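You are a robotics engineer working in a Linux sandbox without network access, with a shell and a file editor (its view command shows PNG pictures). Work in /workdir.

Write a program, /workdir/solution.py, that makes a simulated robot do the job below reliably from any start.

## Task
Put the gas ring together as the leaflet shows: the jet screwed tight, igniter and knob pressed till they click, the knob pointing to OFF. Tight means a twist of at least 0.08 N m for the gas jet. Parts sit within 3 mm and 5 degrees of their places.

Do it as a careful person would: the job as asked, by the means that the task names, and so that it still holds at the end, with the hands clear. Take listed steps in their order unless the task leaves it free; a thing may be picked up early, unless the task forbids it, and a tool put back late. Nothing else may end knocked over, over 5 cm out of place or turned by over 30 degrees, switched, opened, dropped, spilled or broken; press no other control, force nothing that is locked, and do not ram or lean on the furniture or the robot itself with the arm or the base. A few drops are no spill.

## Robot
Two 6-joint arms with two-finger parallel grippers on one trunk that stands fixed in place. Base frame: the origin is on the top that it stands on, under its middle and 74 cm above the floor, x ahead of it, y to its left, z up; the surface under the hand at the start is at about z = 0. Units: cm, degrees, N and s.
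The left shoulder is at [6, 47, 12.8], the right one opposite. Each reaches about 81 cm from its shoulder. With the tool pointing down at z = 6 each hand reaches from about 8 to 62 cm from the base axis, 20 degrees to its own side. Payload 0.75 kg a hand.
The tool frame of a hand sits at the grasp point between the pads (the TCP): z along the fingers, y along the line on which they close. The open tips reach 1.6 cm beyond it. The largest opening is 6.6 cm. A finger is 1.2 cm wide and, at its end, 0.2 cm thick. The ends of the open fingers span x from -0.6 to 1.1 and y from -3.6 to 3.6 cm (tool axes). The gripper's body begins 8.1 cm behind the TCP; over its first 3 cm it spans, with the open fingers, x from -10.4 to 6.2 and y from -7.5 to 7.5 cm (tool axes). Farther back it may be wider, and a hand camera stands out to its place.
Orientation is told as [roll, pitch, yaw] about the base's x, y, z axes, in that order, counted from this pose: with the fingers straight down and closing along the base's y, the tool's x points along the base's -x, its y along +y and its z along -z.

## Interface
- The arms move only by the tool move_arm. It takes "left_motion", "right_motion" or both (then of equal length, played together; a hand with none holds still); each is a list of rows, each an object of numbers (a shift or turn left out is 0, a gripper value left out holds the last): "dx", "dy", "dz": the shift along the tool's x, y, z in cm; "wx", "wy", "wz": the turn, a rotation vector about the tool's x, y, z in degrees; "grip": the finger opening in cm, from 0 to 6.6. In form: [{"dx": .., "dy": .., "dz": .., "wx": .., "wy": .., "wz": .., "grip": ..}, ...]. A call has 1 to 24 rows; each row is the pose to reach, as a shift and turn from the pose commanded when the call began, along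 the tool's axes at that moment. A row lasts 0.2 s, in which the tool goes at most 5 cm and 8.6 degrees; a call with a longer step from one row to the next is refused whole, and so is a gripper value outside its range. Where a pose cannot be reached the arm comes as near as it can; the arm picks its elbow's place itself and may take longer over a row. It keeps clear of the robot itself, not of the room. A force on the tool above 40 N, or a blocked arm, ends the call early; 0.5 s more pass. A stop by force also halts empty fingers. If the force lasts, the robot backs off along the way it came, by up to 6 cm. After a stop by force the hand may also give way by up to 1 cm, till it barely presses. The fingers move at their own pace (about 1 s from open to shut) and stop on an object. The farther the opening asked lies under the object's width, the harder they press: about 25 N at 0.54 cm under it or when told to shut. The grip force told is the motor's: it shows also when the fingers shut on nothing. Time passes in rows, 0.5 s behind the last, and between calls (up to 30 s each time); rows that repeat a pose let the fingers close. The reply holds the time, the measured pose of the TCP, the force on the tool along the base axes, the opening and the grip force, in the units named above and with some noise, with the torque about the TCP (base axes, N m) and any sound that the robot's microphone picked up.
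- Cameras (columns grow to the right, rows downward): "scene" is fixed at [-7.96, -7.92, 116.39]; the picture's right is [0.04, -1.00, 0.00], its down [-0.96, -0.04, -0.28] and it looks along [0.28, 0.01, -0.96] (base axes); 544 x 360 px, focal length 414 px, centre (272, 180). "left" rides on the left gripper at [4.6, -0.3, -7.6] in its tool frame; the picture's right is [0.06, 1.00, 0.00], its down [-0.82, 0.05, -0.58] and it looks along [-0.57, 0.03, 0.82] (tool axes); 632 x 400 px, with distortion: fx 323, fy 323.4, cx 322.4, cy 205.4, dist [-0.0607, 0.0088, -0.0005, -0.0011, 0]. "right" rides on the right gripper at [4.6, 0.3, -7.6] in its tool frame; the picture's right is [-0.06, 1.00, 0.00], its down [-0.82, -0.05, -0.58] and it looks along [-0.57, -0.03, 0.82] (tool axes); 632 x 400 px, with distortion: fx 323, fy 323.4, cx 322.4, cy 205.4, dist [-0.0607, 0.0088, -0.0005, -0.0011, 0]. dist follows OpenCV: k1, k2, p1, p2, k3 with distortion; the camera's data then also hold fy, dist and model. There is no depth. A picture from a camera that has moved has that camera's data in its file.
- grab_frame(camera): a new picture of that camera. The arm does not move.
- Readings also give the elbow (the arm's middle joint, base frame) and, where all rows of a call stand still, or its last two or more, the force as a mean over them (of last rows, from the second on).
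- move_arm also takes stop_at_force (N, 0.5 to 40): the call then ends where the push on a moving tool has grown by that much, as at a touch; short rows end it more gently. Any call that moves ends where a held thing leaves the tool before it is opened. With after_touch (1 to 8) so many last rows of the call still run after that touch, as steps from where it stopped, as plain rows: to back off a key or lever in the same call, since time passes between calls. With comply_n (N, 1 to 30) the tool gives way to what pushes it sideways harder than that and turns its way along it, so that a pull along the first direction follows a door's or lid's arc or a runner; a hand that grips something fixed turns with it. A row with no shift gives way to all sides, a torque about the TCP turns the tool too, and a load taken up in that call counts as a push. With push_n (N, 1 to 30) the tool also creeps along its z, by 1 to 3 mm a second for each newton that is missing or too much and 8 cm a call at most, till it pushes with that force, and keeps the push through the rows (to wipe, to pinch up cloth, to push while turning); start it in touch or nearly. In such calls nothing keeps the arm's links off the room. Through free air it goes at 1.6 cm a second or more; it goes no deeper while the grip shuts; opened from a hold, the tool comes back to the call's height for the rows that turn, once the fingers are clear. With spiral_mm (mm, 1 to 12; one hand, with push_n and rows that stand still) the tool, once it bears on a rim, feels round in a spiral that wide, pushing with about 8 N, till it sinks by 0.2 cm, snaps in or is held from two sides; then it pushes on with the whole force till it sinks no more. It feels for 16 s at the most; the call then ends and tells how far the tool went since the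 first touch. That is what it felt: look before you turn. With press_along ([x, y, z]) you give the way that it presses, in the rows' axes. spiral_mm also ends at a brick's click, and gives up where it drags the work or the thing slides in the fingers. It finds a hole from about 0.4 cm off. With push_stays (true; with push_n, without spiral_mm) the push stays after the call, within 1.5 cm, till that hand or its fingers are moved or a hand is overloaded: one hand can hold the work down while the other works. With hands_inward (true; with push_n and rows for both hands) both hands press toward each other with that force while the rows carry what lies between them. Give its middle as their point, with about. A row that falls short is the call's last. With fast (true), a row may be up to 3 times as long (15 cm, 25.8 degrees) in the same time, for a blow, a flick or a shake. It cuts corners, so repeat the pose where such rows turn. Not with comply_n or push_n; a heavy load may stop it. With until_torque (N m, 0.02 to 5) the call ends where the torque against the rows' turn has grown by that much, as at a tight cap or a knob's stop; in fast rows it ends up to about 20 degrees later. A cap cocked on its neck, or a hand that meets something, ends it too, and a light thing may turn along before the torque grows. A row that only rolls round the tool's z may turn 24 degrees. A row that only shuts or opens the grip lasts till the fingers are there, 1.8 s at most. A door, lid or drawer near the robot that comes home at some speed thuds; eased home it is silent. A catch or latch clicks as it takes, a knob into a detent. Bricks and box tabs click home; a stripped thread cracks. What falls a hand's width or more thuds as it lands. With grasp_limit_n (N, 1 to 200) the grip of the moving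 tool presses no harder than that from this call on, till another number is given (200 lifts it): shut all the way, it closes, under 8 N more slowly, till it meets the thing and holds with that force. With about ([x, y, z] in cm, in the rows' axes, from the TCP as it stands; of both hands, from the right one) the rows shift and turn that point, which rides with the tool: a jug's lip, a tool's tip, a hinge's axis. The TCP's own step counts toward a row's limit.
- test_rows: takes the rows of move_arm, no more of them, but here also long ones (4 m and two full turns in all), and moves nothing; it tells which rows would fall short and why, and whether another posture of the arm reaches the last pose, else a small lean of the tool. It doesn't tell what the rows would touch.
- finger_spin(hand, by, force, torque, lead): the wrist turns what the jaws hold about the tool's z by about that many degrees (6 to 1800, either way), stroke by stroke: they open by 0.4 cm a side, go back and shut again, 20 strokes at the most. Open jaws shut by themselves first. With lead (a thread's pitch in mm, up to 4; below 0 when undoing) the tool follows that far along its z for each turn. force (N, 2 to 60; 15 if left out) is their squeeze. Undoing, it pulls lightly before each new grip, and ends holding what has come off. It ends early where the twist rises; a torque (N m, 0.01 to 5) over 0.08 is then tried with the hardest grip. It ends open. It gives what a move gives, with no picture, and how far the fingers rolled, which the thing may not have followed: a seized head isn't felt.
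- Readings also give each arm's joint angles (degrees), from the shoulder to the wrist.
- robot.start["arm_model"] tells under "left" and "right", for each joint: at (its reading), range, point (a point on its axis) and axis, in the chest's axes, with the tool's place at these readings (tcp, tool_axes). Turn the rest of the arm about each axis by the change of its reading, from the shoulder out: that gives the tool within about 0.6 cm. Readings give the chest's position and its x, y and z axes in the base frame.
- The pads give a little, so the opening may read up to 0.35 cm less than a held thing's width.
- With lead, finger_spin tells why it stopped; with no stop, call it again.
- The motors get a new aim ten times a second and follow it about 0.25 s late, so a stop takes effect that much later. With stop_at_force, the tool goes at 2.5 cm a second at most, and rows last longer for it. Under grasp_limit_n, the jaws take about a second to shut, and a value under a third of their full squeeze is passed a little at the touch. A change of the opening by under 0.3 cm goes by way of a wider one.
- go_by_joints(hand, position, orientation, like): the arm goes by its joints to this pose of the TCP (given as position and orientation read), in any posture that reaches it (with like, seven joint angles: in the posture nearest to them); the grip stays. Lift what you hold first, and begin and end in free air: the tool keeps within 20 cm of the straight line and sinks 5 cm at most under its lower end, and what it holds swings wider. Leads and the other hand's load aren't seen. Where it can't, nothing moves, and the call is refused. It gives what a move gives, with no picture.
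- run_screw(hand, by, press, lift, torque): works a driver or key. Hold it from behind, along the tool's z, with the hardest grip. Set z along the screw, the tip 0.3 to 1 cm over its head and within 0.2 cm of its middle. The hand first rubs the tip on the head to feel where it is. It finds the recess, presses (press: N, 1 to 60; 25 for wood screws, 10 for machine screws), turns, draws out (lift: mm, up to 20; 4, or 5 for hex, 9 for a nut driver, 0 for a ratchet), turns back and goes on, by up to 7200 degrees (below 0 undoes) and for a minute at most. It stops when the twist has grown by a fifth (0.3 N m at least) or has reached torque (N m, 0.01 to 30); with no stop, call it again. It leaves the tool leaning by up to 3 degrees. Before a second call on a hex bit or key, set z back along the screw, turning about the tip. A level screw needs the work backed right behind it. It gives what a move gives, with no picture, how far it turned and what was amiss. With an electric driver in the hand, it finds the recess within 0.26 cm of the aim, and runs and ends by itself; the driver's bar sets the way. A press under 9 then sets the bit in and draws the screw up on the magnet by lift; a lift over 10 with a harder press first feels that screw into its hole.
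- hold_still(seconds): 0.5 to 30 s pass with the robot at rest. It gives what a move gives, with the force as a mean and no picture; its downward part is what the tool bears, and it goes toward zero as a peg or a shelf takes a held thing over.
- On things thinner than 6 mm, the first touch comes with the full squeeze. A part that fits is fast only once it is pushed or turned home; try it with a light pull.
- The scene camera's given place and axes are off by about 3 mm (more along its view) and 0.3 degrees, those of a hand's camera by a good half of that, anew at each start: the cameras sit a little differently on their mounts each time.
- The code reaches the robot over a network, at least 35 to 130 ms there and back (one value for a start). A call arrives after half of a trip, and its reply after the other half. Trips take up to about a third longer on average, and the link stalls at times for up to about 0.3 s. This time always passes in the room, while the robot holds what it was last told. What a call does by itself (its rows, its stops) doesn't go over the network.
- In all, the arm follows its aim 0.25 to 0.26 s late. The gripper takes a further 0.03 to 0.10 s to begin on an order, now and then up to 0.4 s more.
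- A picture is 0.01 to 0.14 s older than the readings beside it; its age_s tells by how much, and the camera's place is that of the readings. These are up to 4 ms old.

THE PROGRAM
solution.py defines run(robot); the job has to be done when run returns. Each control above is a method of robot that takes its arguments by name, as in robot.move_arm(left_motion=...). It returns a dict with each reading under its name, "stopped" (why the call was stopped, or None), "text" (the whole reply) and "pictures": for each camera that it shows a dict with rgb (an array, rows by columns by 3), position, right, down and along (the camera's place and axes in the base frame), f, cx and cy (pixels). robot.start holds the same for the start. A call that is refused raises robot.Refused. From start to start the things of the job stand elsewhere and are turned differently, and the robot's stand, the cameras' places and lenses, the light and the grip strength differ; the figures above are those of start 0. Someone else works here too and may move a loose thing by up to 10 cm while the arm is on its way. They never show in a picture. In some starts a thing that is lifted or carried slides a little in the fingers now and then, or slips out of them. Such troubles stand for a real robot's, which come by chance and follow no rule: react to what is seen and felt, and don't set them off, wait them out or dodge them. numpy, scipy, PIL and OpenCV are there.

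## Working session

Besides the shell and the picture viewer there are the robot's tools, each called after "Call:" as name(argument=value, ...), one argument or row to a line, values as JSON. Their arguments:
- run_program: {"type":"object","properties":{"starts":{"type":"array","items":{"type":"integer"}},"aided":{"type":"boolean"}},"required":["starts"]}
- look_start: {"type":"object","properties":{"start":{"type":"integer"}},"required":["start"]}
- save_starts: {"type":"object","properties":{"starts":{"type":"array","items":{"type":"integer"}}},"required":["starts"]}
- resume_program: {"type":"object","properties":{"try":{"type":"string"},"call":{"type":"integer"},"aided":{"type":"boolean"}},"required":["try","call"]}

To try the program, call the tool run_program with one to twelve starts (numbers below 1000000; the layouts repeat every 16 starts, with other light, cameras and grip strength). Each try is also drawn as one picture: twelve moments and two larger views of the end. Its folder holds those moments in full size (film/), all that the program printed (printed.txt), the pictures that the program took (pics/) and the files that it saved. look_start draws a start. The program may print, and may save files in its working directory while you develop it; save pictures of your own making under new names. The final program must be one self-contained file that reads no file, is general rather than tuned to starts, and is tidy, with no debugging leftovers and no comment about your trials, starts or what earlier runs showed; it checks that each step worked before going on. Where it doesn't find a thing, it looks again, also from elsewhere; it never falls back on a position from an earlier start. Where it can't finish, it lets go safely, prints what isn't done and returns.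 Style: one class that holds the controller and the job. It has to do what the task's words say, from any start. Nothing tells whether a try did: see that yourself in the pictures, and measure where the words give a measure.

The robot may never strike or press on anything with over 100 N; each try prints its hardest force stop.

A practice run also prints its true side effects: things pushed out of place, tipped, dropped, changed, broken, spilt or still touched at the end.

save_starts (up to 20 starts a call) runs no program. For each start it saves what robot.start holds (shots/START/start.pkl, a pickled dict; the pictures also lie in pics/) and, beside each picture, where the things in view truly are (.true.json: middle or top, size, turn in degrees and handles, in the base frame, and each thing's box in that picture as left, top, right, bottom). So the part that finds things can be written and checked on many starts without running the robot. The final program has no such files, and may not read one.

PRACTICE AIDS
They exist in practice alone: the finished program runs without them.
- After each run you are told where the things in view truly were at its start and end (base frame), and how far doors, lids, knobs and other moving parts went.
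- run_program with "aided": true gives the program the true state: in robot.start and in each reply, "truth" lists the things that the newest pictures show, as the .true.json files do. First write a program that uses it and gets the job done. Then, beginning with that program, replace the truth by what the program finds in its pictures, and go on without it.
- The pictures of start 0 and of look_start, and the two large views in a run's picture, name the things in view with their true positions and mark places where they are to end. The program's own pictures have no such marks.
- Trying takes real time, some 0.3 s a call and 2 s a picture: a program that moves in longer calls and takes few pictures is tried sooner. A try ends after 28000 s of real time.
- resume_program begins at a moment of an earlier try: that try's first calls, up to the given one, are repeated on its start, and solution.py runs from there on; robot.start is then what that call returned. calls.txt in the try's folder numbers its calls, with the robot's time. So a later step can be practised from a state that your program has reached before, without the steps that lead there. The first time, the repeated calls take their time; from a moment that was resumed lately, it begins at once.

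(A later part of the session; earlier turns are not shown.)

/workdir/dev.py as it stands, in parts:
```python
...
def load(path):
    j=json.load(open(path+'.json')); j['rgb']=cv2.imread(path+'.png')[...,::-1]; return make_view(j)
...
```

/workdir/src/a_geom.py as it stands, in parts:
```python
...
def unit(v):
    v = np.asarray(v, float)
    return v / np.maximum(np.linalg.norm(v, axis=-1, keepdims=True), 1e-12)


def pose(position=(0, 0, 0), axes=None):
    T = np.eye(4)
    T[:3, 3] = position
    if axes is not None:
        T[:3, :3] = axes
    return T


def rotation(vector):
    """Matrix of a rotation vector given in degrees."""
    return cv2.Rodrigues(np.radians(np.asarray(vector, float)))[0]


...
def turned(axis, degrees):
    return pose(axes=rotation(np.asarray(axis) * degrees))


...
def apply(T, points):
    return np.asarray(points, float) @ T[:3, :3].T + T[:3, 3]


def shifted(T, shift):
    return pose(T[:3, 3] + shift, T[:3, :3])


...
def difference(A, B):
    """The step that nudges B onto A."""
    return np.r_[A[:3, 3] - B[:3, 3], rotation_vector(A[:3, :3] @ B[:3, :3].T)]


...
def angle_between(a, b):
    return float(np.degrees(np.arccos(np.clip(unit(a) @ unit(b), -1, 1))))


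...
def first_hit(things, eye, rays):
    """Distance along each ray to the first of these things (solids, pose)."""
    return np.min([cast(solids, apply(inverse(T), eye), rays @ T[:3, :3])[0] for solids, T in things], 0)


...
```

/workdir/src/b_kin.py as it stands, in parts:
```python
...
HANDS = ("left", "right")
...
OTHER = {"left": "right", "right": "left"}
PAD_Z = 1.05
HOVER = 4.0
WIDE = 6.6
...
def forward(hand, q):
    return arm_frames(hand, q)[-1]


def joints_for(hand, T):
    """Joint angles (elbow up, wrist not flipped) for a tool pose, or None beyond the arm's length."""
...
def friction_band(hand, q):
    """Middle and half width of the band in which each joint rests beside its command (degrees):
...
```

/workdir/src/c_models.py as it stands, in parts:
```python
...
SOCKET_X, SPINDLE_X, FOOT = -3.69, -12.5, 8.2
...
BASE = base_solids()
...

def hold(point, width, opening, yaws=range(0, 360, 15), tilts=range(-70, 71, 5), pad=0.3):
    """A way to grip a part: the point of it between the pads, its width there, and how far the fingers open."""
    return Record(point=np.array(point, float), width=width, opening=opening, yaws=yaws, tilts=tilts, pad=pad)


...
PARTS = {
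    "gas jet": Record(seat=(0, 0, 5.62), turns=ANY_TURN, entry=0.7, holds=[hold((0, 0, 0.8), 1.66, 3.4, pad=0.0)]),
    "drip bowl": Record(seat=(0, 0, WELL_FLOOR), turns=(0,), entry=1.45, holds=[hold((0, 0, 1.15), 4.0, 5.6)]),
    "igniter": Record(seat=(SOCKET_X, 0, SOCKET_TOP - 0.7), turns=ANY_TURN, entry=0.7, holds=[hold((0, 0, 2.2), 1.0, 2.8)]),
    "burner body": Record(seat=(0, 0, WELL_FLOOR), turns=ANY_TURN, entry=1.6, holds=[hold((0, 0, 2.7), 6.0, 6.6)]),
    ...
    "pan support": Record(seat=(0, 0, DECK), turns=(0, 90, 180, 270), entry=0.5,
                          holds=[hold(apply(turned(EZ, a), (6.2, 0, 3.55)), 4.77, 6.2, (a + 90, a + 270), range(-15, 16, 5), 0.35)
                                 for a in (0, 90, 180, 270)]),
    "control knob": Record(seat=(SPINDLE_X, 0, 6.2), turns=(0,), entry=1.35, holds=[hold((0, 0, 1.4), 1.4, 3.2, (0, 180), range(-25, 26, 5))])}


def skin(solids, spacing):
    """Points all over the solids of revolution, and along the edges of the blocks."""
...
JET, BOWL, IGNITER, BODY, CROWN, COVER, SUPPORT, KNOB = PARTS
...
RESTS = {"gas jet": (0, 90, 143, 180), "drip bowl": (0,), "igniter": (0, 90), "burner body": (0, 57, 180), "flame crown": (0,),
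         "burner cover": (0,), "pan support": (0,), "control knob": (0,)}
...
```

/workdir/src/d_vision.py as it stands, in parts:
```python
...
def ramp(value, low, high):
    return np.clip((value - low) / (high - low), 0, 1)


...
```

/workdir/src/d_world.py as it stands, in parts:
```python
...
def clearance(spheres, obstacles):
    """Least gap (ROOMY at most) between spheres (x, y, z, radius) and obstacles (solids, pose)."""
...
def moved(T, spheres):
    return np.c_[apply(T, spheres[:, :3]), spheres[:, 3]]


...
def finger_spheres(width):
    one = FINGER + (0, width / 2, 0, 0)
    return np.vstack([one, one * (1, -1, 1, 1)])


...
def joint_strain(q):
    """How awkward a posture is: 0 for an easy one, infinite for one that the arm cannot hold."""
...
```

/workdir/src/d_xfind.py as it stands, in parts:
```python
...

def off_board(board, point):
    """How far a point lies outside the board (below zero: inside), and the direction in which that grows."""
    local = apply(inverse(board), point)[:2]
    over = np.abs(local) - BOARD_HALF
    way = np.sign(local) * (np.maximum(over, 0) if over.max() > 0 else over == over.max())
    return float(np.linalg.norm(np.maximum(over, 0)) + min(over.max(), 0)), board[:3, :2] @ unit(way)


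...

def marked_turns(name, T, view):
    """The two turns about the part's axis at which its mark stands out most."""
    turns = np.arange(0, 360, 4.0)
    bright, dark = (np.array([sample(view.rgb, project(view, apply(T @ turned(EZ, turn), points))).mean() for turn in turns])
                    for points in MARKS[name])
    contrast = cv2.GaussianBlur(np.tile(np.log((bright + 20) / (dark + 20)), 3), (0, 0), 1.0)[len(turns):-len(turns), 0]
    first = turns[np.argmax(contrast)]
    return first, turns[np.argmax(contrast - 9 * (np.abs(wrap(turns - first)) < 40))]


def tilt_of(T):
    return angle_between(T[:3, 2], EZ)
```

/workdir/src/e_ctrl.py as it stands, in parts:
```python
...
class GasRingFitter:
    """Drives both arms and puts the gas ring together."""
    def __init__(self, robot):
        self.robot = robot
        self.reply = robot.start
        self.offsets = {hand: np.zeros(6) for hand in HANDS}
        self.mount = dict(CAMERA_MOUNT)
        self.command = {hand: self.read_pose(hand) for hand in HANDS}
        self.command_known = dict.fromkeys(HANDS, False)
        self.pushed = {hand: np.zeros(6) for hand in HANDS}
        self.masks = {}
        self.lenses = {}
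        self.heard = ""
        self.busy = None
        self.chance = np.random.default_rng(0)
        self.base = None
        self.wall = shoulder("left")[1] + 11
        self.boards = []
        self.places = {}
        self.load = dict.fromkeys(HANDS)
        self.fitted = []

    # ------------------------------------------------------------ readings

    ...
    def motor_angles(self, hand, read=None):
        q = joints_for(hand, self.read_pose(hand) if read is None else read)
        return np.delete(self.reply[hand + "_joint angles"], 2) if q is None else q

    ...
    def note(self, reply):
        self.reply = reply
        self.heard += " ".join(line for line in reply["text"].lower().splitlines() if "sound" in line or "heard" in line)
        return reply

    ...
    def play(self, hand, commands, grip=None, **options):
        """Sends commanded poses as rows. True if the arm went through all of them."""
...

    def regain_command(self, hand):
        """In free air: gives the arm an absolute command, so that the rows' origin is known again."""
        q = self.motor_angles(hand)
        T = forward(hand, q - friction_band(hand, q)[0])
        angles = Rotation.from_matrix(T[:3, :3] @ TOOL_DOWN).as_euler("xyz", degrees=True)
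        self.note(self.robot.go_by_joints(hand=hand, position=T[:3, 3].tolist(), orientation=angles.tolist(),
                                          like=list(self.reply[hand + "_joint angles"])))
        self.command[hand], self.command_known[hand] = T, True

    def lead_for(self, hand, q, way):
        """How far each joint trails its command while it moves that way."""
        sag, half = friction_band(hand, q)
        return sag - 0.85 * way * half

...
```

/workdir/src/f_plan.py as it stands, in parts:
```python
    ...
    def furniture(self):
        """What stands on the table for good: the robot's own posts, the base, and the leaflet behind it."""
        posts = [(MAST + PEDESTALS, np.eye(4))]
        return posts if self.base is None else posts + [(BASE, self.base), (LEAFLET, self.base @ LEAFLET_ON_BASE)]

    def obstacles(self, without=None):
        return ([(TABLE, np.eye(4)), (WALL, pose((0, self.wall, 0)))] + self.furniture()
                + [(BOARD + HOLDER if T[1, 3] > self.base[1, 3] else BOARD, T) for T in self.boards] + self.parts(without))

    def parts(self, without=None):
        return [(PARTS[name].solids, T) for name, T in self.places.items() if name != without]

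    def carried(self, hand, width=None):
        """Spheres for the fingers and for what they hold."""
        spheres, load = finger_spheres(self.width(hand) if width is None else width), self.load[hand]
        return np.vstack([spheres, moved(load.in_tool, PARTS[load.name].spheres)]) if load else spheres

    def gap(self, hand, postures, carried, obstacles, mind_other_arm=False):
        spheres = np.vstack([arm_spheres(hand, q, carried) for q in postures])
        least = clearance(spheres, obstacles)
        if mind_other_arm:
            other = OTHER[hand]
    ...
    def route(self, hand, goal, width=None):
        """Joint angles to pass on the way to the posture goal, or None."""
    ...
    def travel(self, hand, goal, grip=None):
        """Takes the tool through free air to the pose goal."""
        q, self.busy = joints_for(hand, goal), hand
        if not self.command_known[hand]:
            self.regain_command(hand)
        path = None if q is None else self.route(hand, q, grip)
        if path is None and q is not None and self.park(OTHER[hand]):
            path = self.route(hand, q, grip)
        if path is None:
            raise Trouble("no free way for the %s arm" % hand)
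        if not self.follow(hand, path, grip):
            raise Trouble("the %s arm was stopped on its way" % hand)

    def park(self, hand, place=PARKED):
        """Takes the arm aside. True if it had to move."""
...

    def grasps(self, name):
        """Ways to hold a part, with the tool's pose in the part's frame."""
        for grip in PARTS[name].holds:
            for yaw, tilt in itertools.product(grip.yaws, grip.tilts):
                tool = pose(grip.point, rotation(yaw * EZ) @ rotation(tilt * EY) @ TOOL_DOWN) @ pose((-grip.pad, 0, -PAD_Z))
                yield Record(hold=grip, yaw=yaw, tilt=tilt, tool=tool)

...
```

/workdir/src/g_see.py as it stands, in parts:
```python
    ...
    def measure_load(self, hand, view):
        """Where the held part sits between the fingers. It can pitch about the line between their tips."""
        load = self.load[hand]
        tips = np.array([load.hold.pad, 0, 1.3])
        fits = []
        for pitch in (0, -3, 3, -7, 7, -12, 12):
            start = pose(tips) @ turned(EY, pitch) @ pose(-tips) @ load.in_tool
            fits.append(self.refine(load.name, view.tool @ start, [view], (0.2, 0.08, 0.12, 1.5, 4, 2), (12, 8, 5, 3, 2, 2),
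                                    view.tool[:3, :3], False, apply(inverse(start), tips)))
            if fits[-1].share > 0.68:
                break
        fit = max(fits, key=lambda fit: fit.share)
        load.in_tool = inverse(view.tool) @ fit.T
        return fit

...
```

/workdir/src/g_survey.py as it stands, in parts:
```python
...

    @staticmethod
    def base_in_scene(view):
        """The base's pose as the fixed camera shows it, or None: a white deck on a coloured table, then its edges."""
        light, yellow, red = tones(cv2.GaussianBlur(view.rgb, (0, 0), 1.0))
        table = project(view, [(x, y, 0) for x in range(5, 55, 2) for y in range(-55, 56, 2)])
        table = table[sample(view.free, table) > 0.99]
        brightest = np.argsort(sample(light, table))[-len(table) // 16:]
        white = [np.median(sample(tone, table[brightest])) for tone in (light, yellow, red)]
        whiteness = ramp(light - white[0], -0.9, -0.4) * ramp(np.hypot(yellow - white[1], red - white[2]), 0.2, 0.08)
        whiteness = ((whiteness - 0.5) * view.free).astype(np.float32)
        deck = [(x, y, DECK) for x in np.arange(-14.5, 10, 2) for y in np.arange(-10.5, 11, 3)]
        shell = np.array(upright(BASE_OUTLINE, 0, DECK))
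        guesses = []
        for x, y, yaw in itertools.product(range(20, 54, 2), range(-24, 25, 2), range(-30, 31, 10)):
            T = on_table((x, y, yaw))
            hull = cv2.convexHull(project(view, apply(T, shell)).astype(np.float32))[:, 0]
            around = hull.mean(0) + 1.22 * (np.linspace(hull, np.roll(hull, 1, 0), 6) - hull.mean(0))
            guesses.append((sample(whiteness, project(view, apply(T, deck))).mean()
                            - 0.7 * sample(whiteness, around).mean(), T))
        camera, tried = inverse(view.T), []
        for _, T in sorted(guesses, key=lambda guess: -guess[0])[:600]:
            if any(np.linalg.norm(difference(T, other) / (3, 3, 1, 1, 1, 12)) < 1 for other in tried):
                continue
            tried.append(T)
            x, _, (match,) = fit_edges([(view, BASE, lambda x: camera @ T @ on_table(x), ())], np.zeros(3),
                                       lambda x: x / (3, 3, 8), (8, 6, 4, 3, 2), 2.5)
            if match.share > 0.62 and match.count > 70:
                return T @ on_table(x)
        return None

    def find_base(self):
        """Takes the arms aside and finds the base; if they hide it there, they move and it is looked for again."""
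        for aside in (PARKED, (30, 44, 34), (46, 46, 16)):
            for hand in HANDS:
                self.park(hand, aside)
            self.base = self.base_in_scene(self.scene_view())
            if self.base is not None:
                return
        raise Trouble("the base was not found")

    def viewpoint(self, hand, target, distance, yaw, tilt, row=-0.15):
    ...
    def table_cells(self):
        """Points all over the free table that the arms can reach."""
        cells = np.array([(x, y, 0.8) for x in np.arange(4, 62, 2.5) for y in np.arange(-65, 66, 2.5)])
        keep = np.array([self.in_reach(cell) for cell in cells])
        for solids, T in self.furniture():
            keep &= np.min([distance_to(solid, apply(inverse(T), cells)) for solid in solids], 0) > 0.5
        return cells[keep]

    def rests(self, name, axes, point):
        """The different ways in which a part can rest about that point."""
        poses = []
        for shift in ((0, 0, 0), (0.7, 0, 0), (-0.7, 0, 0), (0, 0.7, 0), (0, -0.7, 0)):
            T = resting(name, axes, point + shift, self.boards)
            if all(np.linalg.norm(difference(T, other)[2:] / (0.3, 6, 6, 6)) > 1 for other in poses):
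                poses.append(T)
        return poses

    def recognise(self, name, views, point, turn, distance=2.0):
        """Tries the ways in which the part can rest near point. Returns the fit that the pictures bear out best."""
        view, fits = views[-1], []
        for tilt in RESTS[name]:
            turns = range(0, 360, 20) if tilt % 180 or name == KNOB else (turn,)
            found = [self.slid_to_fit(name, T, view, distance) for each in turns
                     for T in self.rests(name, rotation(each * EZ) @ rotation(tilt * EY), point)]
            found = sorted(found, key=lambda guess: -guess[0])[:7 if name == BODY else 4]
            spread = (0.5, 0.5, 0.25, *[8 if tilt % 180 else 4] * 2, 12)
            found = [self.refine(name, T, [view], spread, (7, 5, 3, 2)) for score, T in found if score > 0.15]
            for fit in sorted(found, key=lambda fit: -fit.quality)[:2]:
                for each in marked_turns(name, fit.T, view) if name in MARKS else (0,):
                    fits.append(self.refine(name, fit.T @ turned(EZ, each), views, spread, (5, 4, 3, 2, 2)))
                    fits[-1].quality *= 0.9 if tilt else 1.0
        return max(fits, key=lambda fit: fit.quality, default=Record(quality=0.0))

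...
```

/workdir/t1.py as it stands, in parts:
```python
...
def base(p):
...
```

View /workdir/v/a.png

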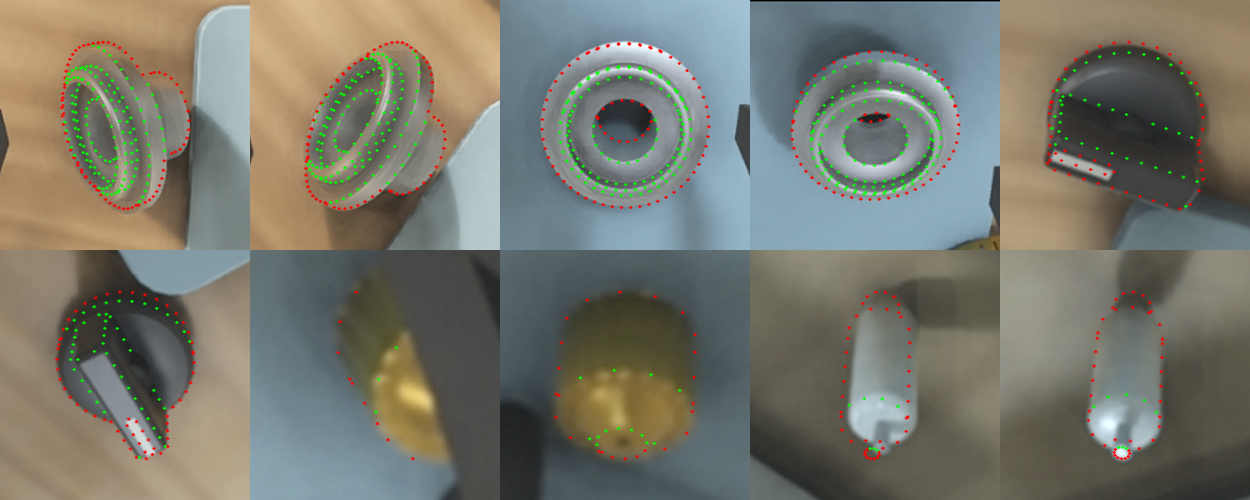

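```bash
cd /workdir
python - <<'E'
p='src/d_xfind.py'; s=open(p).read()
a=s.index('def off_board('); b=s.index('def marked_turns')
s=s[:a]+'''def relief(things, point, reach):
    """A function that gives the height of these things under points up to reach from point."""
    steps, eye = np.linspace(-reach, reach, 101), np.array([point[0], point[1], 1e3])
    rays = unit(np.stack([*np.meshgrid(steps, steps, indexing="ij"), np.full((101, 101), -1e3)], -1).reshape(-1, 3))
    near = [(solids, T) for solids, T in things if clearance(np.array([(*point[:2], 2, 1.5 * reach + 4)]), [(solids, T)]) < 0]
    heights = (1e3 + rays[:, 2] * first_hit(near, eye, rays)).reshape(101, 101)
    return lambda points: heights[tuple(np.clip(np.round((points[:, :2] - eye[:2]) * 50 / reach + 50), 0, 100).astype(int).T)]


def resting(name, axes, point, ground):
    """The pose in which a part with these axes comes to rest over point. Where its middle overhangs an edge, it leans."""
    part = PARTS[name]

    def dropped(lean):
        T = pose((*point[:2], 0), rotation(lean) @ axes) @ pose(-part.middle)
        points = apply(T, part.skin)
        rise = ground(points) - points[:, 2]
        return rise.max(), shifted(T, rise.max() * EZ), points[rise > rise.max() - 0.1].mean(0)

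    overhang = np.cross(EZ, point - dropped(0 * EZ)[2])
    leans = range(0, 29 if np.linalg.norm(overhang) > 0.25 * part.radius and np.ptp(ground(apply(dropped(0 * EZ)[1], part.skin))) > 0.2 else 1)
    return min((dropped(lean * unit(overhang)) for lean in leans), key=lambda option: option[0])[1]


'''+s[b:]
open(p,'w').write(s)

p='src/g_survey.py'; s=open(p).read()
a=s.index('    def rests('); b=s.index('    def recognise(')
s=s[:a]+s[b:]
s=s.replace('''        view, fits = views[-1], []
        for tilt in RESTS[name]:''','''        view, fits, ground = views[-1], [], relief(self.obstacles(name), point, 1.45 * PARTS[name].radius + 2)
        for tilt in RESTS[name]:''').replace("for T in self.rests(name, rotation(each * EZ) @ rotation(tilt * EY), point)]","for T in rests_about(name, rotation(each * EZ) @ rotation(tilt * EY), point, ground)]")
open(p,'w').write(s)
p='src/d_xfind.py'; s=open(p).read()
s=s.replace('''def marked_turns''','''def rests_about(name, axes, point, ground):
    """The different ways in which a part with these axes can rest near point."""
    poses = []
    for shift in ((0, 0, 0), (0.7, 0, 0), (-0.7, 0, 0), (0, 0.7, 0), (0, -0.7, 0)):
        T = resting(name, axes, point + shift, ground)
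        if all(np.linalg.norm(difference(T, other)[2:] / (0.3, 6, 6, 6)) > 1 for other in poses):
            poses.append(T)
    return poses


def marked_turns''')
open(p,'w').write(s)

p='src/c_models.py'; s=open(p).read()
a=s.index('def hold(point'); b=s.index('    "drip bowl": Record(seat')
s=s[:a]+'''def hold(point, width, opening, yaws=range(0, 360, 15), tilts=range(-70, 71, 5), pad=(0.35, 1.05), cost=0.0):
    """A way to grip a part: the point of it between the pads, its width there, how far the fingers open,
    the tool's turns and tilts on the part, and the tool's x and z at that point."""
    return Record(point=np.array(point, float), width=width, opening=opening, yaws=yaws, tilts=tilts,
                  pad=np.array([pad[0], 0, pad[1]]), cost=cost)


ANY_TURN, ANY_TILT = range(0, 360, 15), range(-175, 181, 5)
SPINNING = hold((0, 0, 0.8), 1.66, 3.4, tilts=(0,), pad=(0, 1.05))
# In the leaflet's order. seat: the part's place in the base's frame; turns: the turns about its axis that it may have there;
# entry: how far above its seat the part first meets something.
PARTS = {
    "gas jet": Record(seat=(0, 0, 5.62), turns=ANY_TURN, entry=0.7,
                      holds=[SPINNING, hold((0, 0, 0.8), 1.66, 3.4, tilts=ANY_TILT, cost=1.0),
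                             hold((0, 0, 0.7), 1.66, 3.4, tilts=ANY_TILT, pad=(0.35, 1.25), cost=1.5)]),
'''+s[b:]
s=s.replace('''holds=[hold((0, 0, 2.2), 1.0, 2.8)]),''','''
                      holds=[hold((0, 0, 2.2), 1.0, 2.8), hold((0, 0, 2.1), 1.0, 2.8, pad=(0.35, 1.4), cost=1.0)]),''').replace("entry=0.7, \n","entry=0.7,\n")
s=s.replace("range(-15, 16, 5), 0.35)","range(-15, 16, 5))")
open(p,'w').write(s)
p='src/b_kin.py'; s=open(p).read()
s=s.replace("PAD_Z = 1.05\n","")
open(p,'w').write(s)
p='src/g_see.py'; s=open(p).read()
s=s.replace("tips = np.array([load.hold.pad, 0, 1.3])","tips = np.array([load.hold.pad[0], 0, 1.3])")
open(p,'w').write(s)

p='src/f_plan.py'; s=open(p).read()
a=s.index('    def grasps(self, name):')
s=s[:a]+'''    @staticmethod
    def grasps(holds):
        """Ways to hold a part, with the tool's pose in the part's frame."""
        for grip in holds:
            for yaw, tilt in itertools.product(grip.yaws, grip.tilts):
                tool = pose(grip.point, rotation(yaw * EZ) @ rotation(tilt * EY) @ TOOL_DOWN) @ pose(-grip.pad)
                yield Record(hold=grip, yaw=yaw, tilt=tilt, tool=tool)

    def stroke_cost(self, hand, T, rise, width, obstacles):
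        """What it costs to come down by rise to the tool pose T with that opening; infinite where that cannot be done."""
        postures = [joints_for(hand, shifted(T, share * rise)) for share in (0, 0.3, 1)]
        strain = max(joint_strain(q) for q in postures)
        if strain == np.inf:
            return strain
        body = self.gap(hand, postures, np.zeros((0, 4)), obstacles)
        if body < 0.25:
            return np.inf
        fingers = clearance(np.vstack([moved(shifted(T, share * rise), finger_spheres(width)) for share in (0, 0.15, 0.3, 0.6)]), obstacles)
        return strain + 1.5 * ramp(0.8 - fingers, 0, 0.8) ** 2 + 2 * ramp(1.2 - body, 0, 1) ** 2 if fingers > -0.03 else np.inf

    @staticmethod
    def way_up(T):
        """The steepest way along which open fingers at T slide off what lies between them."""
        return unit(EZ - T[2, 1] * T[:3, 1])

    def plan_move(self, name, start, goals, holds=None, limit=14.0):
        """The best hand, grasp and goal to take a part from the pose start to one of the poses goals, or None."""
        part, obstacles, options = PARTS[name], self.obstacles(name), []
        for grasp in self.grasps(holds or part.holds):
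            T = start @ grasp.tool
            if T[2, 2] < -0.45 and abs(T[2, 1]) < 0.45:
                slant = max(angle_between(T[:3, 2], -EZ), abs(grasp.tilt) if tilt_of(goals[0]) < 5 else 0)
                for hand in HANDS:
                    cost = grasp.hold.cost + (slant / 25) ** 2 + 8 * T[2, 1] ** 2
                    cost += sum(1.5 for other, way in self.missed if other == hand and abs(way @ T[:3, 1]) > 0.85)
                    options.append((cost, joint_strain(joints_for(hand, T)), hand, grasp, T))
        best, endings = None, {}
        for cost, strain, hand, grasp, T in sorted(options, key=lambda option: option[0] + option[1]):
            if cost + strain >= limit:
                break
            key = (hand, id(grasp.hold), grasp.tilt, 0 if part.round else grasp.yaw)
            if endings.get(key, True):
                cost += self.stroke_cost(hand, T, HOVER * self.way_up(T), grasp.hold.opening, obstacles)
                if cost < limit and key not in endings:
                    endings[key] = self.plan_ending(hand, name, grasp.tool, grasp.hold, goals)
                if endings.get(key) and cost + endings[key].cost < limit:
                    limit = cost + endings[key].cost
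                    best = Record(cost=limit, hand=hand, grasp=grasp, goal=endings[key].goal)
        return best

    def plan_ending(self, hand, name, tool, grip, goals):
        """The best goal and turn to set down a part that is held with the tool at that pose in its frame, or None."""
        part, obstacles, best = PARTS[name], self.obstacles(name), None
        options = [(goal, goal @ turned(EZ, turn)) for goal in goals for turn in part.turns]
        options = [(joint_strain(joints_for(hand, T @ tool)), goal, T) for goal, T in options
                   if (T @ tool)[2, 2] < -0.3 and abs((T @ tool)[2, 1]) < 0.3]
        for strain, goal, T in sorted(options, key=lambda option: option[0]):
            if strain >= (best.cost if best else np.inf):
                break
            cost = self.stroke_cost(hand, T @ tool, (part.entry + 2.5) * EZ, min(grip.width + 1.0, WIDE), obstacles)
            if cost < (best.cost if best else np.inf):
                best = Record(cost=cost, goal=goal, pose=T)
        return best
'''
s=s.replace('''        q, self.busy = joints_for(hand, goal), hand
        if not self.command_known[hand]:
            self.regain_command(hand)
        path = None if q is None else self.route(hand, q, grip)
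        if path is None and q is not None and self.park(OTHER[hand]):
            path = self.route(hand, q, grip)
''','''        q, self.busy = joints_for(hand, goal), hand
        self.park(OTHER[hand])
        if not self.command_known[hand]:
            self.relax(hand)
        path = None if q is None else self.route(hand, q, grip)
''').replace("self.regain_command(hand)","self.relax(hand)")
open(p,'w').write(s)
p='src/e_ctrl.py'; s=open(p).read()
a=s.index('    def regain_command('); b=s.index('    def lead_for(')
s=s[:a]+'''    def relax(self, hand):
        """Sets the command to where it just bears the arm, so that the hand stays where it is and presses on nothing."""
        q = self.motor_angles(hand)
        T = forward(hand, q - friction_band(hand, q)[0])
        self.pushed[hand] = np.zeros(6)
        if self.command_known[hand] and np.linalg.norm(difference(T, self.command[hand]) / (4, 4, 4, 7, 7, 7)) < 1 and self.play(hand, [T]):
            return
        angles = Rotation.from_matrix(T[:3, :3] @ TOOL_DOWN).as_euler("xyz", degrees=True)
        self.note(self.robot.go_by_joints(hand=hand, position=T[:3, 3].tolist(), orientation=angles.tolist(),
                                          like=list(self.reply[hand + "_joint angles"])))
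        self.command[hand], self.command_known[hand] = T, True

'''+s[b:]
s=s.replace("        self.fitted = []\n","        self.fitted = []\n        self.missed = []\n")
open(p,'w').write(s)
E
cat > t17.py <<'E'
from dev import *
class Fake:
    def __init__(s,st): s.start=pickle.load(open(f'/workdir/shots/{st}/start.pkl','rb'))
def world(s,T,heading_=0):
    c=T['gas ring base']; s.base=pose((c['centre'][0]+1.7,c['centre'][1],0),rotation(EZ*(c['yaw']+90))); s.wall=c['centre'][1]+65
    s.boards=[pose((*t['centre'][:2],0),rotation(EZ*(t['yaw']+90))) for k,t in T.items() if 'board' in k]; s.places={}
    for k in PARTS:
        if k in T:
            t=T[k]; c=np.array(t['centre']); ly=t['tilt']>40
            s.places[k]=resting(k,rotation(EZ*(heading_ if ly else t['yaw']+90))@rotation(EY*t['tilt']*ly),c,relief(s.obstacles(k),c,PARTS[k].radius*1.45+2))
if __name__=='__main__':
  ALL=pickle.load(open('layouts.pkl','rb'))
  for st in map(int,sys.argv[1:]):
    s=GasRingFitter(Fake(st)); world(s,ALL[st]); out=[]; t=time.time()
    for k,p in PARTS.items():
        seat=s.base@pose(p.seat)
        if k in s.places:
            b=s.plan_move(k,s.places[k],[seat]); tl=tilt_of(s.places[k])
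            out.append(f"{k[-4:]}"+(f"(T{tl:.0f}/{ALL[st][k]['tilt']})" if max(tl,ALL[st][k]['tilt'])>1 else '')+':'+(f"{b.hand[0]}{b.grasp.tilt} c{b.cost:.1f}" if b else 'NONE'))
        s.places[k]=seat
    print(st,' | '.join(out),round(time.time()-t))
E
python t17.py 0 1 2 3 4 5 6 7 & python t17.py 8 9 10 11 12 13 14 15 > /tmp/o2; wait; cat /tmp/o2
```

```text
0  jet(T89/89):NONE | bowl(T9/0):r0 c0.3 | iter:r0 c0.0 | body:r0 c0.0 | rown:r10 c1.1 | over(T4/5):r0 c0.7 | port(T3/3):l10 c1.7 | knob:NONE 2
1  jet:l-15 c2.3 | bowl:r0 c0.2 | iter:l-15 c0.7 | body:r0 c0.0 | rown:r0 c0.6 | over:r0 c0.8 | port(T10/0):l-5 c1.2 | knob(T8/22):NONE 3
2  jet:l0 c0.3 | bowl(T28/0):r25 c3.7 | iter:l0 c0.0 | body:r-20 c0.9 | rown(T12/13):r-20 c1.1 | over:r15 c1.8 | port:l0 c1.1 | knob:l0 c0.2 2
3  jet(T143/143):NONE | bowl:r-5 c0.6 | iter(T90/90):NONE | body:r-10 c0.2 | rown:r-5 c0.9 | over:r15 c1.4 | port:l0 c1.1 | knob:l0 c0.1 2
4  jet:l-20 c2.6 | bowl(T25/0):r10 c0.7 | iter:l-20 c0.9 | body:r0 c0.0 | rown(T11/11):r-5 c0.3 | over:r15 c1.5 | port(T12/3):l-15 c1.6 | knob:l15 c0.9 3
5  jet:l0 c0.5 | bowl(T7/7):r-15 c1.8 | body(T8/0):r15 c1.0 | rown(T13/13):r15 c1.3 | over:r-20 c1.5 | port(T13/0):l5 c1.2 | knob:l0 c0.1 2
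6  jet:r0 c0.3 | bowl:r0 c0.3 | iter:l-20 c0.8 | body:r0 c0.0 | rown(T17/17):r35 c3.2 | over:r0 c0.7 | port:l10 c1.6 | knob:l15 c1.2 2
7  jet:l15 c1.8 | bowl:r-15 c0.8 | iter:l10 c0.3 | body(T57/57):r-30 c1.5 | rown:r-10 c1.3 | over:r-15 c1.3 | port:l0 c1.1 | knob(T0/23):l0 c0.1 3
8  jet:l-15 c1.9 | bowl:r0 c0.2 | iter:l15 c0.6 | body:r10 c0.2 | rown:r0 c0.6 | over(T20/19):r-10 c0.8 | port(T3/3):l-5 c1.2 | knob:l-5 c0.5 3
9  jet:l-20 c3.7 | bowl(T5/0):r0 c0.2 | iter:l20 c1.0 | body(T22/0):r10 c0.4 | rown:r0 c0.2 | over(T4/5):r20 c1.5 | port(T10/0):l-15 c1.7 | knob:l10 c0.9 3
10  jet:l0 c1.0 | bowl:r15 c1.2 | body:r-20 c0.9 | rown(T12/12):r-20 c1.0 | over:r15 c1.8 | port(T10/0):l-5 c1.1 | knob:NONE 2
11  jet:l15 c3.0 | bowl:r0 c0.3 | iter:l-15 c0.9 | body:r0 c0.0 | rown(T18/19):r10 c0.6 | over(T4/5):r10 c1.1 | port:l-10 c1.5 | knob:l-10 c0.8 3
12  jet:l-10 c1.7 | bowl:r-10 c0.4 | body:r-10 c0.2 | rown(T28/0):r15 c0.8 | over(T20/0):r-5 c1.5 | port:l0 c1.1 | knob:l0 c0.1 3
13  jet:l15 c1.8 | bowl(T28/0):r-25 c2.1 | iter:l0 c0.0 | body:r25 c1.9 | rown:r25 c3.1 | over:l-10 c1.4 | port(T10/0):l-5 c1.1 | knob:l5 c0.2 3
14  jet:l-20 c2.4 | bowl:r0 c0.3 | iter:r0 c0.0 | body:r0 c0.0 | rown(T17/19):r20 c1.5 | over:r0 c0.7 | port(T3/3):l-10 c1.6 | knob:l15 c0.7 2
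15  jet:l0 c0.2 | bowl:r-25 c2.3 | iter(T90/90):l-50 c4.9 | body:r25 c1.6 | rown:l-20 c2.7 | over:r25 c2.1 | port:l0 c1.1 | knob:l0 c0.1 3
```

```bash
cd /workdir; python - <<'E'
p='src/f_plan.py'; s=open(p).read()
a=s.index('    def obstacles(self'); b=s.index('    def carried(')
s=s[:a]+'''    def parts(self, without=None):
        return [(PARTS[name].solids, T) for name, T in self.places.items() if name != without]

    def surfaces(self, without=None):
        """What a part can lie on."""
        boards = [(BOARD + HOLDER if T[1, 3] > self.base[1, 3] else BOARD, T) for T in self.boards]
        return [(TABLE, np.eye(4))] + ([] if self.base is None else [(BASE, self.base)]) + boards + self.parts(without)

    def obstacles(self, without=None):
        return self.surfaces(without) + [(WALL, pose((0, self.wall, 0)))] + self.furniture()[:2]

'''+s[b:]
s=s.replace("posts + [(BASE, self.base), (LEAFLET, self.base @ LEAFLET_ON_BASE)]","posts + [(LEAFLET, self.base @ LEAFLET_ON_BASE), (BASE, self.base)]")
s+='''
    def spare_places(self, name):
        """Level, free spots for a part on the base's deck and on the table, the nearest to the knob's spindle first."""
        part, others = PARTS[name], self.parts(name) + self.furniture()[:2]
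        points = [apply(self.base, (-12.2, y, 0)) for y in (4.7, -4.7)] * (part.radius < 3.5)
        points += sorted(self.table_cells()[::3], key=lambda point: np.linalg.norm(point - apply(self.base, (SPINDLE_X, 0, 0))))
        ring = part.skin[:, :2] * (1 + 0.5 / part.radius) @ np.eye(2, 3)
        for point in points:
            heights = relief(self.surfaces(name), point, 1.45 * part.radius + 1)(point + ring)
            T = pose((point[0], point[1], heights.max()), self.base[:3, :3])
            if np.ptp(heights) < 0.6 * (heights.min() > 5) + 0.1 and clearance(moved(T, part.spheres), others) > 1.4:
                yield shifted(T, -np.ptp(heights) * EZ)

    def plan_detour(self, name, start, seat):
        """A move to a spare place from which the part can go on. A part that cannot be set upright at once is set down
        askew, so that it tips upright, or else on its side."""
        part = PARTS[name]
        spots = list(itertools.islice((T for T in self.spare_places(name) if self.plan_move(name, T, [seat], limit=4.5)), 5))
        for tilt in (0, 20, 90) if name == JET else (0,):
            plans = []
            for spot in spots if tilt_of(start) > tilt + 30 or not tilt else ():
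                turns = [turned(EZ, turn) @ turned(EY, tilt) for turn in (range(0, 360, 30) if tilt or not part.round else (0,))]
                goals = [spot @ shifted(T, -apply(T, part.skin)[:, 2].min() * EZ) for T in turns]
                plans.append(self.plan_move(name, start, goals, limit=min([12.0] + [plan.cost - 0.5 for plan in plans if plan])))
            if any(plans):
                return min(filter(None, plans), key=lambda plan: plan.cost)
        return None
'''
open(p,'w').write(s)
p='src/g_survey.py'; s=open(p).read()
s=s.replace("relief(self.obstacles(name), point,","relief(self.surfaces(name), point,")
open(p,'w').write(s)
p='src/c_models.py'; s=open(p).read()
s=s.replace("holds=[hold((0, 0, 1.4), 1.4, 3.2, (0, 180), range(-25, 26, 5))])}","""
                           holds=[hold((0, 0, 1.4), 1.4, 3.2, (0, 180), range(-30, 31, 5)),
                                  hold((0, 0, 1.6), 3.46, 5.2, (90, 270), range(-30, 31, 5), cost=3.0)])}""").replace("entry=1.35, \n","entry=1.35,\n")
open(p,'w').write(s)
E
sed -i 's/relief(s.obstacles(k)/relief(s.surfaces(k)/' t17.py
cat > t39.py <<'E'
from t17 import *
ALL=pickle.load(open('layouts.pkl','rb'))
cases=[(0,KNOB),(1,KNOB),(10,KNOB),(0,JET),(3,JET),(3,IGNITER),(15,IGNITER),(7,BODY)]
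for st,k in cases[int(sys.argv[1])::2]:
    out=[]; t=time.time()
    for hd in range(0,360,45):
        s=GasRingFitter(Fake(st)); world(s,ALL[st],hd)
        if k==KNOB: s.places[k]=s.places[k]@turned(EZ,hd/2)
        for o in PARTS:
            if o==k: break
            s.places[o]=s.base@pose(PARTS[o].seat)
        seat=s.base@pose(PARTS[k].seat); b=s.plan_move(k,s.places[k],[seat],limit=7); kind=''
        if not b: b=s.plan_detour(k,s.places[k],seat); kind=b and 'D(%.0f,%.0f,%.0f)T%.0f '%(*b.goal[:3,3],tilt_of(b.goal))
        out.append(f"{kind}{b.hand[0]}{b.grasp.tilt} h{PARTS[k].holds.index(b.grasp.hold) if 0 else [id(x) for x in PARTS[k].holds].index(id(b.grasp.hold))} c{b.cost:.1f}" if b else 'NONE')
    print(st,k,' | '.join(out),round((time.time()-t)/8,1))
E
python t39.py 0 & python t39.py 1 > /tmp/o2; wait; cat /tmp/o2
```

```text
Traceback (most recent call last):
  File "/workdir/t39.py", line 13, in <module>
    if not b: b=s.plan_detour(k,s.places[k],seat); kind=b and 'D(%.0f,%.0f,%.0f)T%.0f '%(*b.goal[:3,3],tilt_of(b.goal))
                ~~~~~~~~~~~~~^^^^^^^^^^^^^^^^^^^^
  File "/tmp/_all_1000.py", line 1279, in plan_detour
    spots = list(itertools.islice((T for T in self.spare_places(name) if self.plan_move(name, T, [seat], limit=4.5)), 5))
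  File "/tmp/_all_1000.py", line 1279, in <genexpr>
    spots = list(itertools.islice((T for T in self.spare_places(name) if self.plan_move(name, T, [seat], limit=4.5)), 5))
                                              ~~~~~~~~~~~~~~~~~^^^^^^
  File "/tmp/_all_1000.py", line 1266, in spare_places
    points = [apply(self.base, (-12.2, y, 0)) for y in (4.7, -4.7)] * (part.radius < 3.5)
             ~~~~~~~~~~~~~~~~~~~~~~~~~~~~~~~~~~~~~~~~~~~~~~~~~~~~~~~^~~~~~~~~~~~~~~~~~~~~
TypeError: can't multiply sequence by non-int of type 'numpy.bool'
Traceback (most recent call last):
  File "/workdir/t39.py", line 13, in <module>
    if not b: b=s.plan_detour(k,s.places[k],seat); kind=b and 'D(%.0f,%.0f,%.0f)T%.0f '%(*b.goal[:3,3],tilt_of(b.goal))
                ~~~~~~~~~~~~~^^^^^^^^^^^^^^^^^^^^
  File "/tmp/_all_1000.py", line 1279, in plan_detour
    spots = list(itertools.islice((T for T in self.spare_places(name) if self.plan_move(name, T, [seat], limit=4.5)), 5))
  File "/tmp/_all_1000.py", line 1279, in <genexpr>
    spots = list(itertools.islice((T for T in self.spare_places(name) if self.plan_move(name, T, [seat], limit=4.5)), 5))
                                              ~~~~~~~~~~~~~~~~~^^^^^^
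  File "/tmp/_all_1000.py", line 1266, in spare_places
    points = [apply(self.base, (-12.2, y, 0)) for y in (4.7, -4.7)] * (part.radius < 3.5)
             ~~~~~~~~~~~~~~~~~~~~~~~~~~~~~~~~~~~~~~~~~~~~~~~~~~~~~~~^~~~~~~~~~~~~~~~~~~~~
TypeError: can't multiply sequence by non-int of type 'numpy.bool'
```

```bash
cd /workdir; sed -i 's/for y in (4.7, -4.7)\] \* (part.radius < 3.5)/for y in (4.7, -4.7) if part.radius < 3.5]/' src/f_plan.py
python t39.py 0 & python t39.py 1 > /tmp/o2; wait; cat /tmp/o2
```

```text
0 control knob l20 h1 c4.1 | l15 h1 c3.9 | l15 h1 c4.1 | l25 h1 c4.7 | D(12,-8,0)T0 l15 h0 c1.1 | D(12,-8,0)T0 l15 h0 c0.9 | D(12,-8,0)T0 l15 h0 c1.0 | D(12,-8,0)T0 l20 h0 c1.1 1.5
10 control knob l15 h1 c3.8 | l30 h0 c3.7 | l20 h0 c0.7 | l15 h0 c0.4 | l15 h0 c0.4 | l20 h0 c0.7 | l25 h0 c2.5 | l15 h1 c3.6 0.4
3 gas jet D(25,4,7)T90 l-140 h2 c2.8 | D(25,4,7)T90 l-140 h2 c2.7 | D(25,4,7)T90 l-140 h2 c2.9 | D(25,4,7)T90 l135 h2 c2.7 | D(25,4,7)T90 l135 h2 c2.8 | D(25,4,7)T90 l135 h2 c2.7 | D(25,4,7)T90 l-140 h2 c2.9 | D(25,4,7)T90 l-140 h2 c2.7 20.4
15 igniter l-50 h0 c4.9 | l-45 h0 c4.2 | l50 h0 c5.1 | D(23,13,6)T0 l60 h1 c8.4 | NONE | NONE | D(23,13,6)T0 l65 h0 c8.8 | D(23,13,6)T0 l55 h0 c6.6 1.6
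1 control knob NONE | NONE | NONE | NONE | NONE | NONE | NONE | NONE 3.6
0 gas jet NONE | l-45 h1 c6.1 | D(25,-1,6)T20 l-85 h2 c5.9 | D(25,-1,6)T20 l80 h2 c4.7 | NONE | D(25,-1,6)T0 l60 h1 c11.6 | D(25,-1,6)T0 l45 h1 c7.7 | D(25,-1,6)T0 l50 h1 c9.1 9.4
3 igniter NONE | l55 h0 c6.4 | l45 h0 c4.4 | l50 h0 c5.6 | l45 h0 c4.5 | l45 h0 c4.7 | r45 h0 c6.3 | NONE 1.3
7 burner body r-30 h0 c1.5 | r-30 h0 c1.5 | r-15 h0 c0.5 | r30 h0 c3.9 | D(4,-12,0)T0 r50 h0 c7.6 | r-50 h0 c5.4 | r-30 h0 c2.7 | r-30 h0 c1.5 1.1
```

```bash
cd /workdir; cat > t40.py <<'E'
from t17 import *
ALL=pickle.load(open('layouts.pkl','rb'))
s=GasRingFitter(Fake(1)); world(s,ALL[1]); k=KNOB; print(ALL[1][k]); ob=s.obstacles(k)
P=s.places[k]; print(P)
for g in s.grasps(PARTS[k].holds):
    T=P@g.tool; q=joints_for('left',T)
    if g.tilt%15==0: print(g.yaw,g.tilt,q,round(joint_strain(q),1),[round(s.gap('left',[q],np.zeros((0,4)),[o]),1) for o in ob[-3:-1]],round(clearance(moved(T,finger_spheres(g.hold.opening)),ob),2))
E
python t40.py; grep -h -i "meet the robot" runs/*/log.txt | head -5; grep -h -A3 "test_rows" -r runs/*/calls.txt | head
```

```text
{'name': 'control knob', 'centre': [18.3, 40.8, 1.8], 'size': [3.8, 3.8, 2.4], 'yaw': 49.0, 'tilt': 22, 'foot_top_z': [-0.3, 3.9]}
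[[-0.7  -0.63 -0.35 18.7 ]
 [ 0.64 -0.76  0.08 40.71]
 [-0.32 -0.17  0.93  0.68]
 [ 0.    0.    0.    1.  ]]
0 -30 [  41.03  -19.99  153.54  -10.71   58.57 -170.85] 1.1 [np.float64(0.8), np.float64(-2.6)] -0.91
0 -15 [  42.02  -34.77  162.18  -12.83   49.95 -169.66] 0.9 [np.float64(-3.9), np.float64(-6.4)] -2.7
0 0 [  42.48  -52.16  170.95  -14.73   43.66 -169.4 ] 1.1 [np.float64(-8.3), np.float64(-6.0)] -4.26
0 15 [ 35.98 -77.35 179.28  -8.77  43.93 178.1 ] inf [np.float64(-9.5), np.float64(-7.1)] -5.48
0 30 [-125.91  -41.88  184.23   17.37   84.97    1.15] inf [1.5, np.float64(-8.2)] -4.58
180 -30 [-125.12  -52.41  184.09   17.95   94.99 -175.1 ] inf [1.5, np.float64(-8.0)] -5.03
180 -15 [ 38.88 -73.25 178.29 -11.71  41.37   3.01] inf [np.float64(-10.3), np.float64(-6.9)] -4.98
180 0 [ 42.5  -49.7  169.84 -15.11  42.36  11.13] 0.2 [np.float64(-7.8), np.float64(-5.8)] -3.69
180 15 [ 41.91 -32.79 161.07 -12.99  49.08  10.49] 0.0 [np.float64(-3.3), np.float64(-3.2)] -2.1
180 30 [ 40.9  -18.22 152.46 -10.83  57.87   9.19] 0.0 [np.float64(1.4), np.float64(-0.7)] -0.32
90 -30 [ -14.39  -28.17  162.71   31.05   57.42 -170.06] 1.0 [1.5, np.float64(-4.7)] -5.17
90 -15 [   4.28  -45.17  167.72   20.75   47.69 -141.91] 0.3 [1.5, np.float64(-6.0)] -5.78
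90 0 [ 45.8  -51.38 170.24 -16.05  44.37 -75.35] 0.3 [np.float64(-9.1), np.float64(-6.8)] -6.14
90 15 [ 80.62 -36.22 169.26 -38.14  55.95 -23.49] 0.3 [np.float64(-9.8), np.float64(-7.0)] -6.08
90 30 [ 94.05 -14.55 165.22 -41.76  62.68  -0.88] 0.1 [np.float64(0.0), np.float64(-7.3)] -5.94
270 -30 [ 93.03 -17.24 165.86 -41.76  63.87 177.16] inf [np.float64(-1.3), np.float64(-7.3)] -5.9
270 -15 [ 77.68 -38.86 169.58 -37.99  56.43 152.71] 0.5 [np.float64(-10.7), np.float64(-7.0)] -6.09
270 0 [ 39.78 -51.86 170.1  -13.47  43.62  97.07] 0.3 [np.float64(-7.4), np.float64(-6.7)] -6.18
270 15 [  0.76 -43.23 167.19  21.8   47.45  33.68] 0.1 [1.5, np.float64(-5.7)] -5.71
270 30 [-15.68 -25.93 161.96  31.14  56.61   8.1 ] 0.1 [1.5, np.float64(-4.5)] -5.11
    #175 t=370.1 ["right hand out of reach, approached as far as the arm can: row 4 (row 4: the arm would meet the robot's body; short by 0.6 cm and 0.0 degrees)"]
    #176 t=370.9 ["right hand out of reach, approached as far as the arm can: row 1 (row 1: the arm would meet the robot's body; short by 0.4 cm and 1.0 degrees)"]
0 0.32714247703552246 {'stopped': None, 'text': "right hand would fall short: row 10, 11, 12 (row 10: the arm would meet the robot's body; short by 1.3 cm and 0.0 degrees; no clear posture reaches the last pose from here)", 'right hand would fall short': "row 10, 11, 12 (row 10: the arm would meet the robot's body; short by 1.3 cm and 0.0 degrees; no clear posture reaches the last pose from here)", 'truth': [{'name': 'gas ring base', 'centre': [35.0, 4.0, 3.8], 'size': [23.0, 27.6, 7.5], 'yaw': -90.0, 'tilt': 0, 'foot_top_z': [0.0, 7.5]}, {'name': 'drip bowl', 'centre': [48.7, -36.3, 1.9], 'size': [15.2, 15.2, 1.7], 'yaw': 149.0, 'tilt': 0, 'foot_top_z': [1.0, 2.7]}, {'name': 'burner body', 'centre': [28.7, -31.5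, 2.7], 'size': [6.0, 6.0, 3.4], 'yaw': -65.0, 'tilt': 0, 'foot_top_z': [1.0, 4.4]}, {'name': 'flame crown', 'centre': [19.1, -21.1, 1.3], 'size': [6.0, 6.0, 1.3], 'yaw': 148.0, 'tilt': 13, 'foot_top_z': [-0.1, 2.6]}, {'name': 'burner cover', 'centre': [22.0, -40.8, 0.7], 'size': [6.0, 6.0, 1.4], 'yaw': -102.0, 'tilt': 0, 'foot_top_z': [0.0, 1.4]}, {'name': 'pan support', 'centre': [34.4, 39.1, 3.4], 'size': [17.5, 17.5, 4.7], 'yaw': 126.0, 'tilt': 0, 'foot_top_z': [1.0, 5.7]}, {'name': 'gas jet', 'centre': [15.7, 24.0, 0.9], 'size': [1.7, 1.7, 1.7], 'yaw': -134.0, 'tilt': 0, 'foot_top_z': [0.0, 1.7]}, {'name': 'igniter', 'centre': [30.8, 19.3, 1.7], 'size': [1.0, 1.0, 3.4], 'yaw': -6.0, 'tilt': 0, 'foot_top_z': [0.0, 3.5]}, {'name': 'control knob', 'centre': [17.4, 13.1, 1.2], 'size': [3.8, 3.8, 2.4], 'yaw': 66.0, 'tilt': 0, 'foot_top_z': [0.0, 2.4]}, {'name': 'blue board', 'centre': [33.9, 34.4, 1.0], 'size': [25.0, 30.0, 2.0], 'yaw': -106.0, 'tilt': 0, 'foot_top_z': [0.0, 2.0]}, {'name': 'blue board', 'centre': [37.1, -28.2, 0.5], 'size': [25.0, 30.0, 1.0], 'yaw': -72.0, 'tilt': 0, 'foot_top_z': [0.0, 1.0]}], 'pictures': {}}
60 0.39198875427246094 {'stopped': None, 'text': "right hand would fall short: row 8, 9, 10, 11, 12 (row 8: the arm would meet the robot's body; short by 1.7 cm and 0.0 degrees; no clear posture reaches the last pose from here)", 'right hand would fall short': "row 8, 9, 10, 11, 12 (row 8: the arm would meet the robot's body; short by 1.7 cm and 0.0 degrees; no clear posture reaches the last pose from here)", 'truth': [{'name': 'gas ring base', 'centre': [35.0, 4.0, 3.8], 'size': [23.0, 27.6, 7.5], 'yaw': -90.0, 'tilt': 0, 'foot_top_z': [0.0, 7.5]}, {'name': 'drip bowl', 'centre': [48.7, -36.3, 1.9], 'size': [15.2, 15.2, 1.7], 'yaw': 149.0, 'tilt':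 0, 'foot_top_z': [1.0, 2.7]}, {'name': 'burner body', 'centre': [28.7, -31.5, 2.7], 'size': [6.0, 6.0, 3.4], 'yaw': -65.0, 'tilt': 0, 'foot_top_z': [1.0, 4.4]}, {'name': 'flame crown', 'centre': [19.1, -21.1, 1.3], 'size': [6.0, 6.0, 1.3], 'yaw': 148.0, 'tilt': 13, 'foot_top_z': [-0.1, 2.6]}, {'name': 'burner cover', 'centre': [22.0, -40.8, 0.7], 'size': [6.0, 6.0, 1.4], 'yaw': -102.0, 'tilt': 0, 'foot_top_z': [0.0, 1.4]}, {'name': 'pan support', 'centre': [34.4, 39.1, 3.4], 'size': [17.5, 17.5, 4.7], 'yaw': 126.0, 'tilt': 0, 'foot_top_z': [1.0, 5.7]}, {'name': 'gas jet', 'centre': [15.7, 24.0, 0.9], 'size': [1.7, 1.7, 1.7], 'yaw': -134.0, 'tilt': 0, 'foot_top_z': [0.0, 1.7]}, {'name': 'igniter', 'centre': [30.8, 19.3, 1.7], 'size': [1.0, 1.0, 3.4], 'yaw': -6.0, 'tilt': 0, 'foot_top_z': [0.0, 3.5]}, {'name': 'control knob', 'centre': [17.4, 13.1, 1.2], 'size': [3.8, 3.8, 2.4], 'yaw': 66.0, 'tilt': 0, 'foot_top_z': [0.0, 2.4]}, {'name': 'blue board', 'centre': [33.9, 34.4, 1.0], 'size': [25.0, 30.0, 2.0], 'yaw': -106.0, 'tilt': 0, 'foot_top_z': [0.0, 2.0]}, {'name': 'blue board', 'centre': [37.1, -28.2, 0.5], 'size': [25.0, 30.0, 1.0], 'yaw': -72.0, 'tilt': 0, 'foot_top_z': [0.0, 1.0]}], 'pictures': {}}
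120 0.9095110893249512 {'stopped': None, 'text': "right hand would fall short: row 7, 8, 9, 10, 11, 12 (row 7: the arm would meet the robot's body; short by 0.5 cm and 0.0 degrees; no clear posture reaches the last pose from here)", 'right hand would fall short': "row 7, 8, 9, 10, 11, 12 (row 7: the arm would meet the robot's body; short by 0.5 cm and 0.0 degrees; no clear posture reaches the last pose from here)", 'truth': [{'name': 'gas ring base', 'centre': [35.0, 4.0, 3.8], 'size': [23.0, 27.6, 7.5], 'yaw': -90.0, 'tilt': 0, 'foot_top_z': [0.0, 7.5]}, {'name': 'drip bowl', 'centre': [48.7, -36.3, 1.9], 'size': [15.2, 15.2, 1.7], 'yaw': 149.0, 'tilt': 0, 'foot_top_z': [1.0, 2.7]}, {'name': 'burner body', 'centre': [28.7, -31.5, 2.7], 'size': [6.0, 6.0, 3.4], 'yaw': -65.0, 'tilt': 0, 'foot_top_z': [1.0, 4.4]}, {'name': 'flame crown', 'centre': [19.1, -21.1, 1.3], 'size': [6.0, 6.0, 1.3], 'yaw': 148.0, 'tilt': 13, 'foot_top_z': [-0.1, 2.6]}, {'name': 'burner cover', 'centre': [22.0, -40.8, 0.7], 'size': [6.0, 6.0, 1.4], 'yaw': -102.0, 'tilt': 0, 'foot_top_z': [0.0, 1.4]}, {'name': 'pan support', 'centre': [34.4, 39.1, 3.4], 'size': [17.5, 17.5, 4.7], 'yaw': 126.0, 'tilt': 0, 'foot_top_z': [1.0, 5.7]}, {'name': 'gas jet', 'centre': [15.7, 24.0, 0.9], 'size': [1.7, 1.7, 1.7], 'yaw': -134.0, 'tilt': 0, 'foot_top_z': [0.0, 1.7]}, {'name': 'igniter', 'centre': [30.8, 19.3, 1.7], 'size': [1.0, 1.0, 3.4], 'yaw': -6.0, 'tilt': 0, 'foot_top_z': [0.0, 3.5]}, {'name': 'control knob', 'centre': [17.4, 13.1, 1.2], 'size': [3.8, 3.8, 2.4], 'yaw': 66.0, 'tilt': 0, 'foot_top_z': [0.0, 2.4]}, {'name': 'blue board', 'centre': [33.9, 34.4, 1.0], 'size': [25.0, 30.0, 2.0], 'yaw': -106.0, 'tilt': 0, 'foot_top_z': [0.0, 2.0]}, {'name': 'blue board', 'centre': [37.1, -28.2, 0.5], 'size': [25.0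, 30.0, 1.0], 'yaw': -72.0, 'tilt': 0, 'foot_top_z': [0.0, 1.0]}], 'pictures': {}}
4 4.9 s test_rows
5 5.0 s test_rows
6 5.1 s test_rows
--
4 5.2 s test_rows
5 5.3 s test_rows
6 5.4 s test_rows
7 5.5 s test_rows
8 5.6 s test_rows
9 5.7 s test_rows
```

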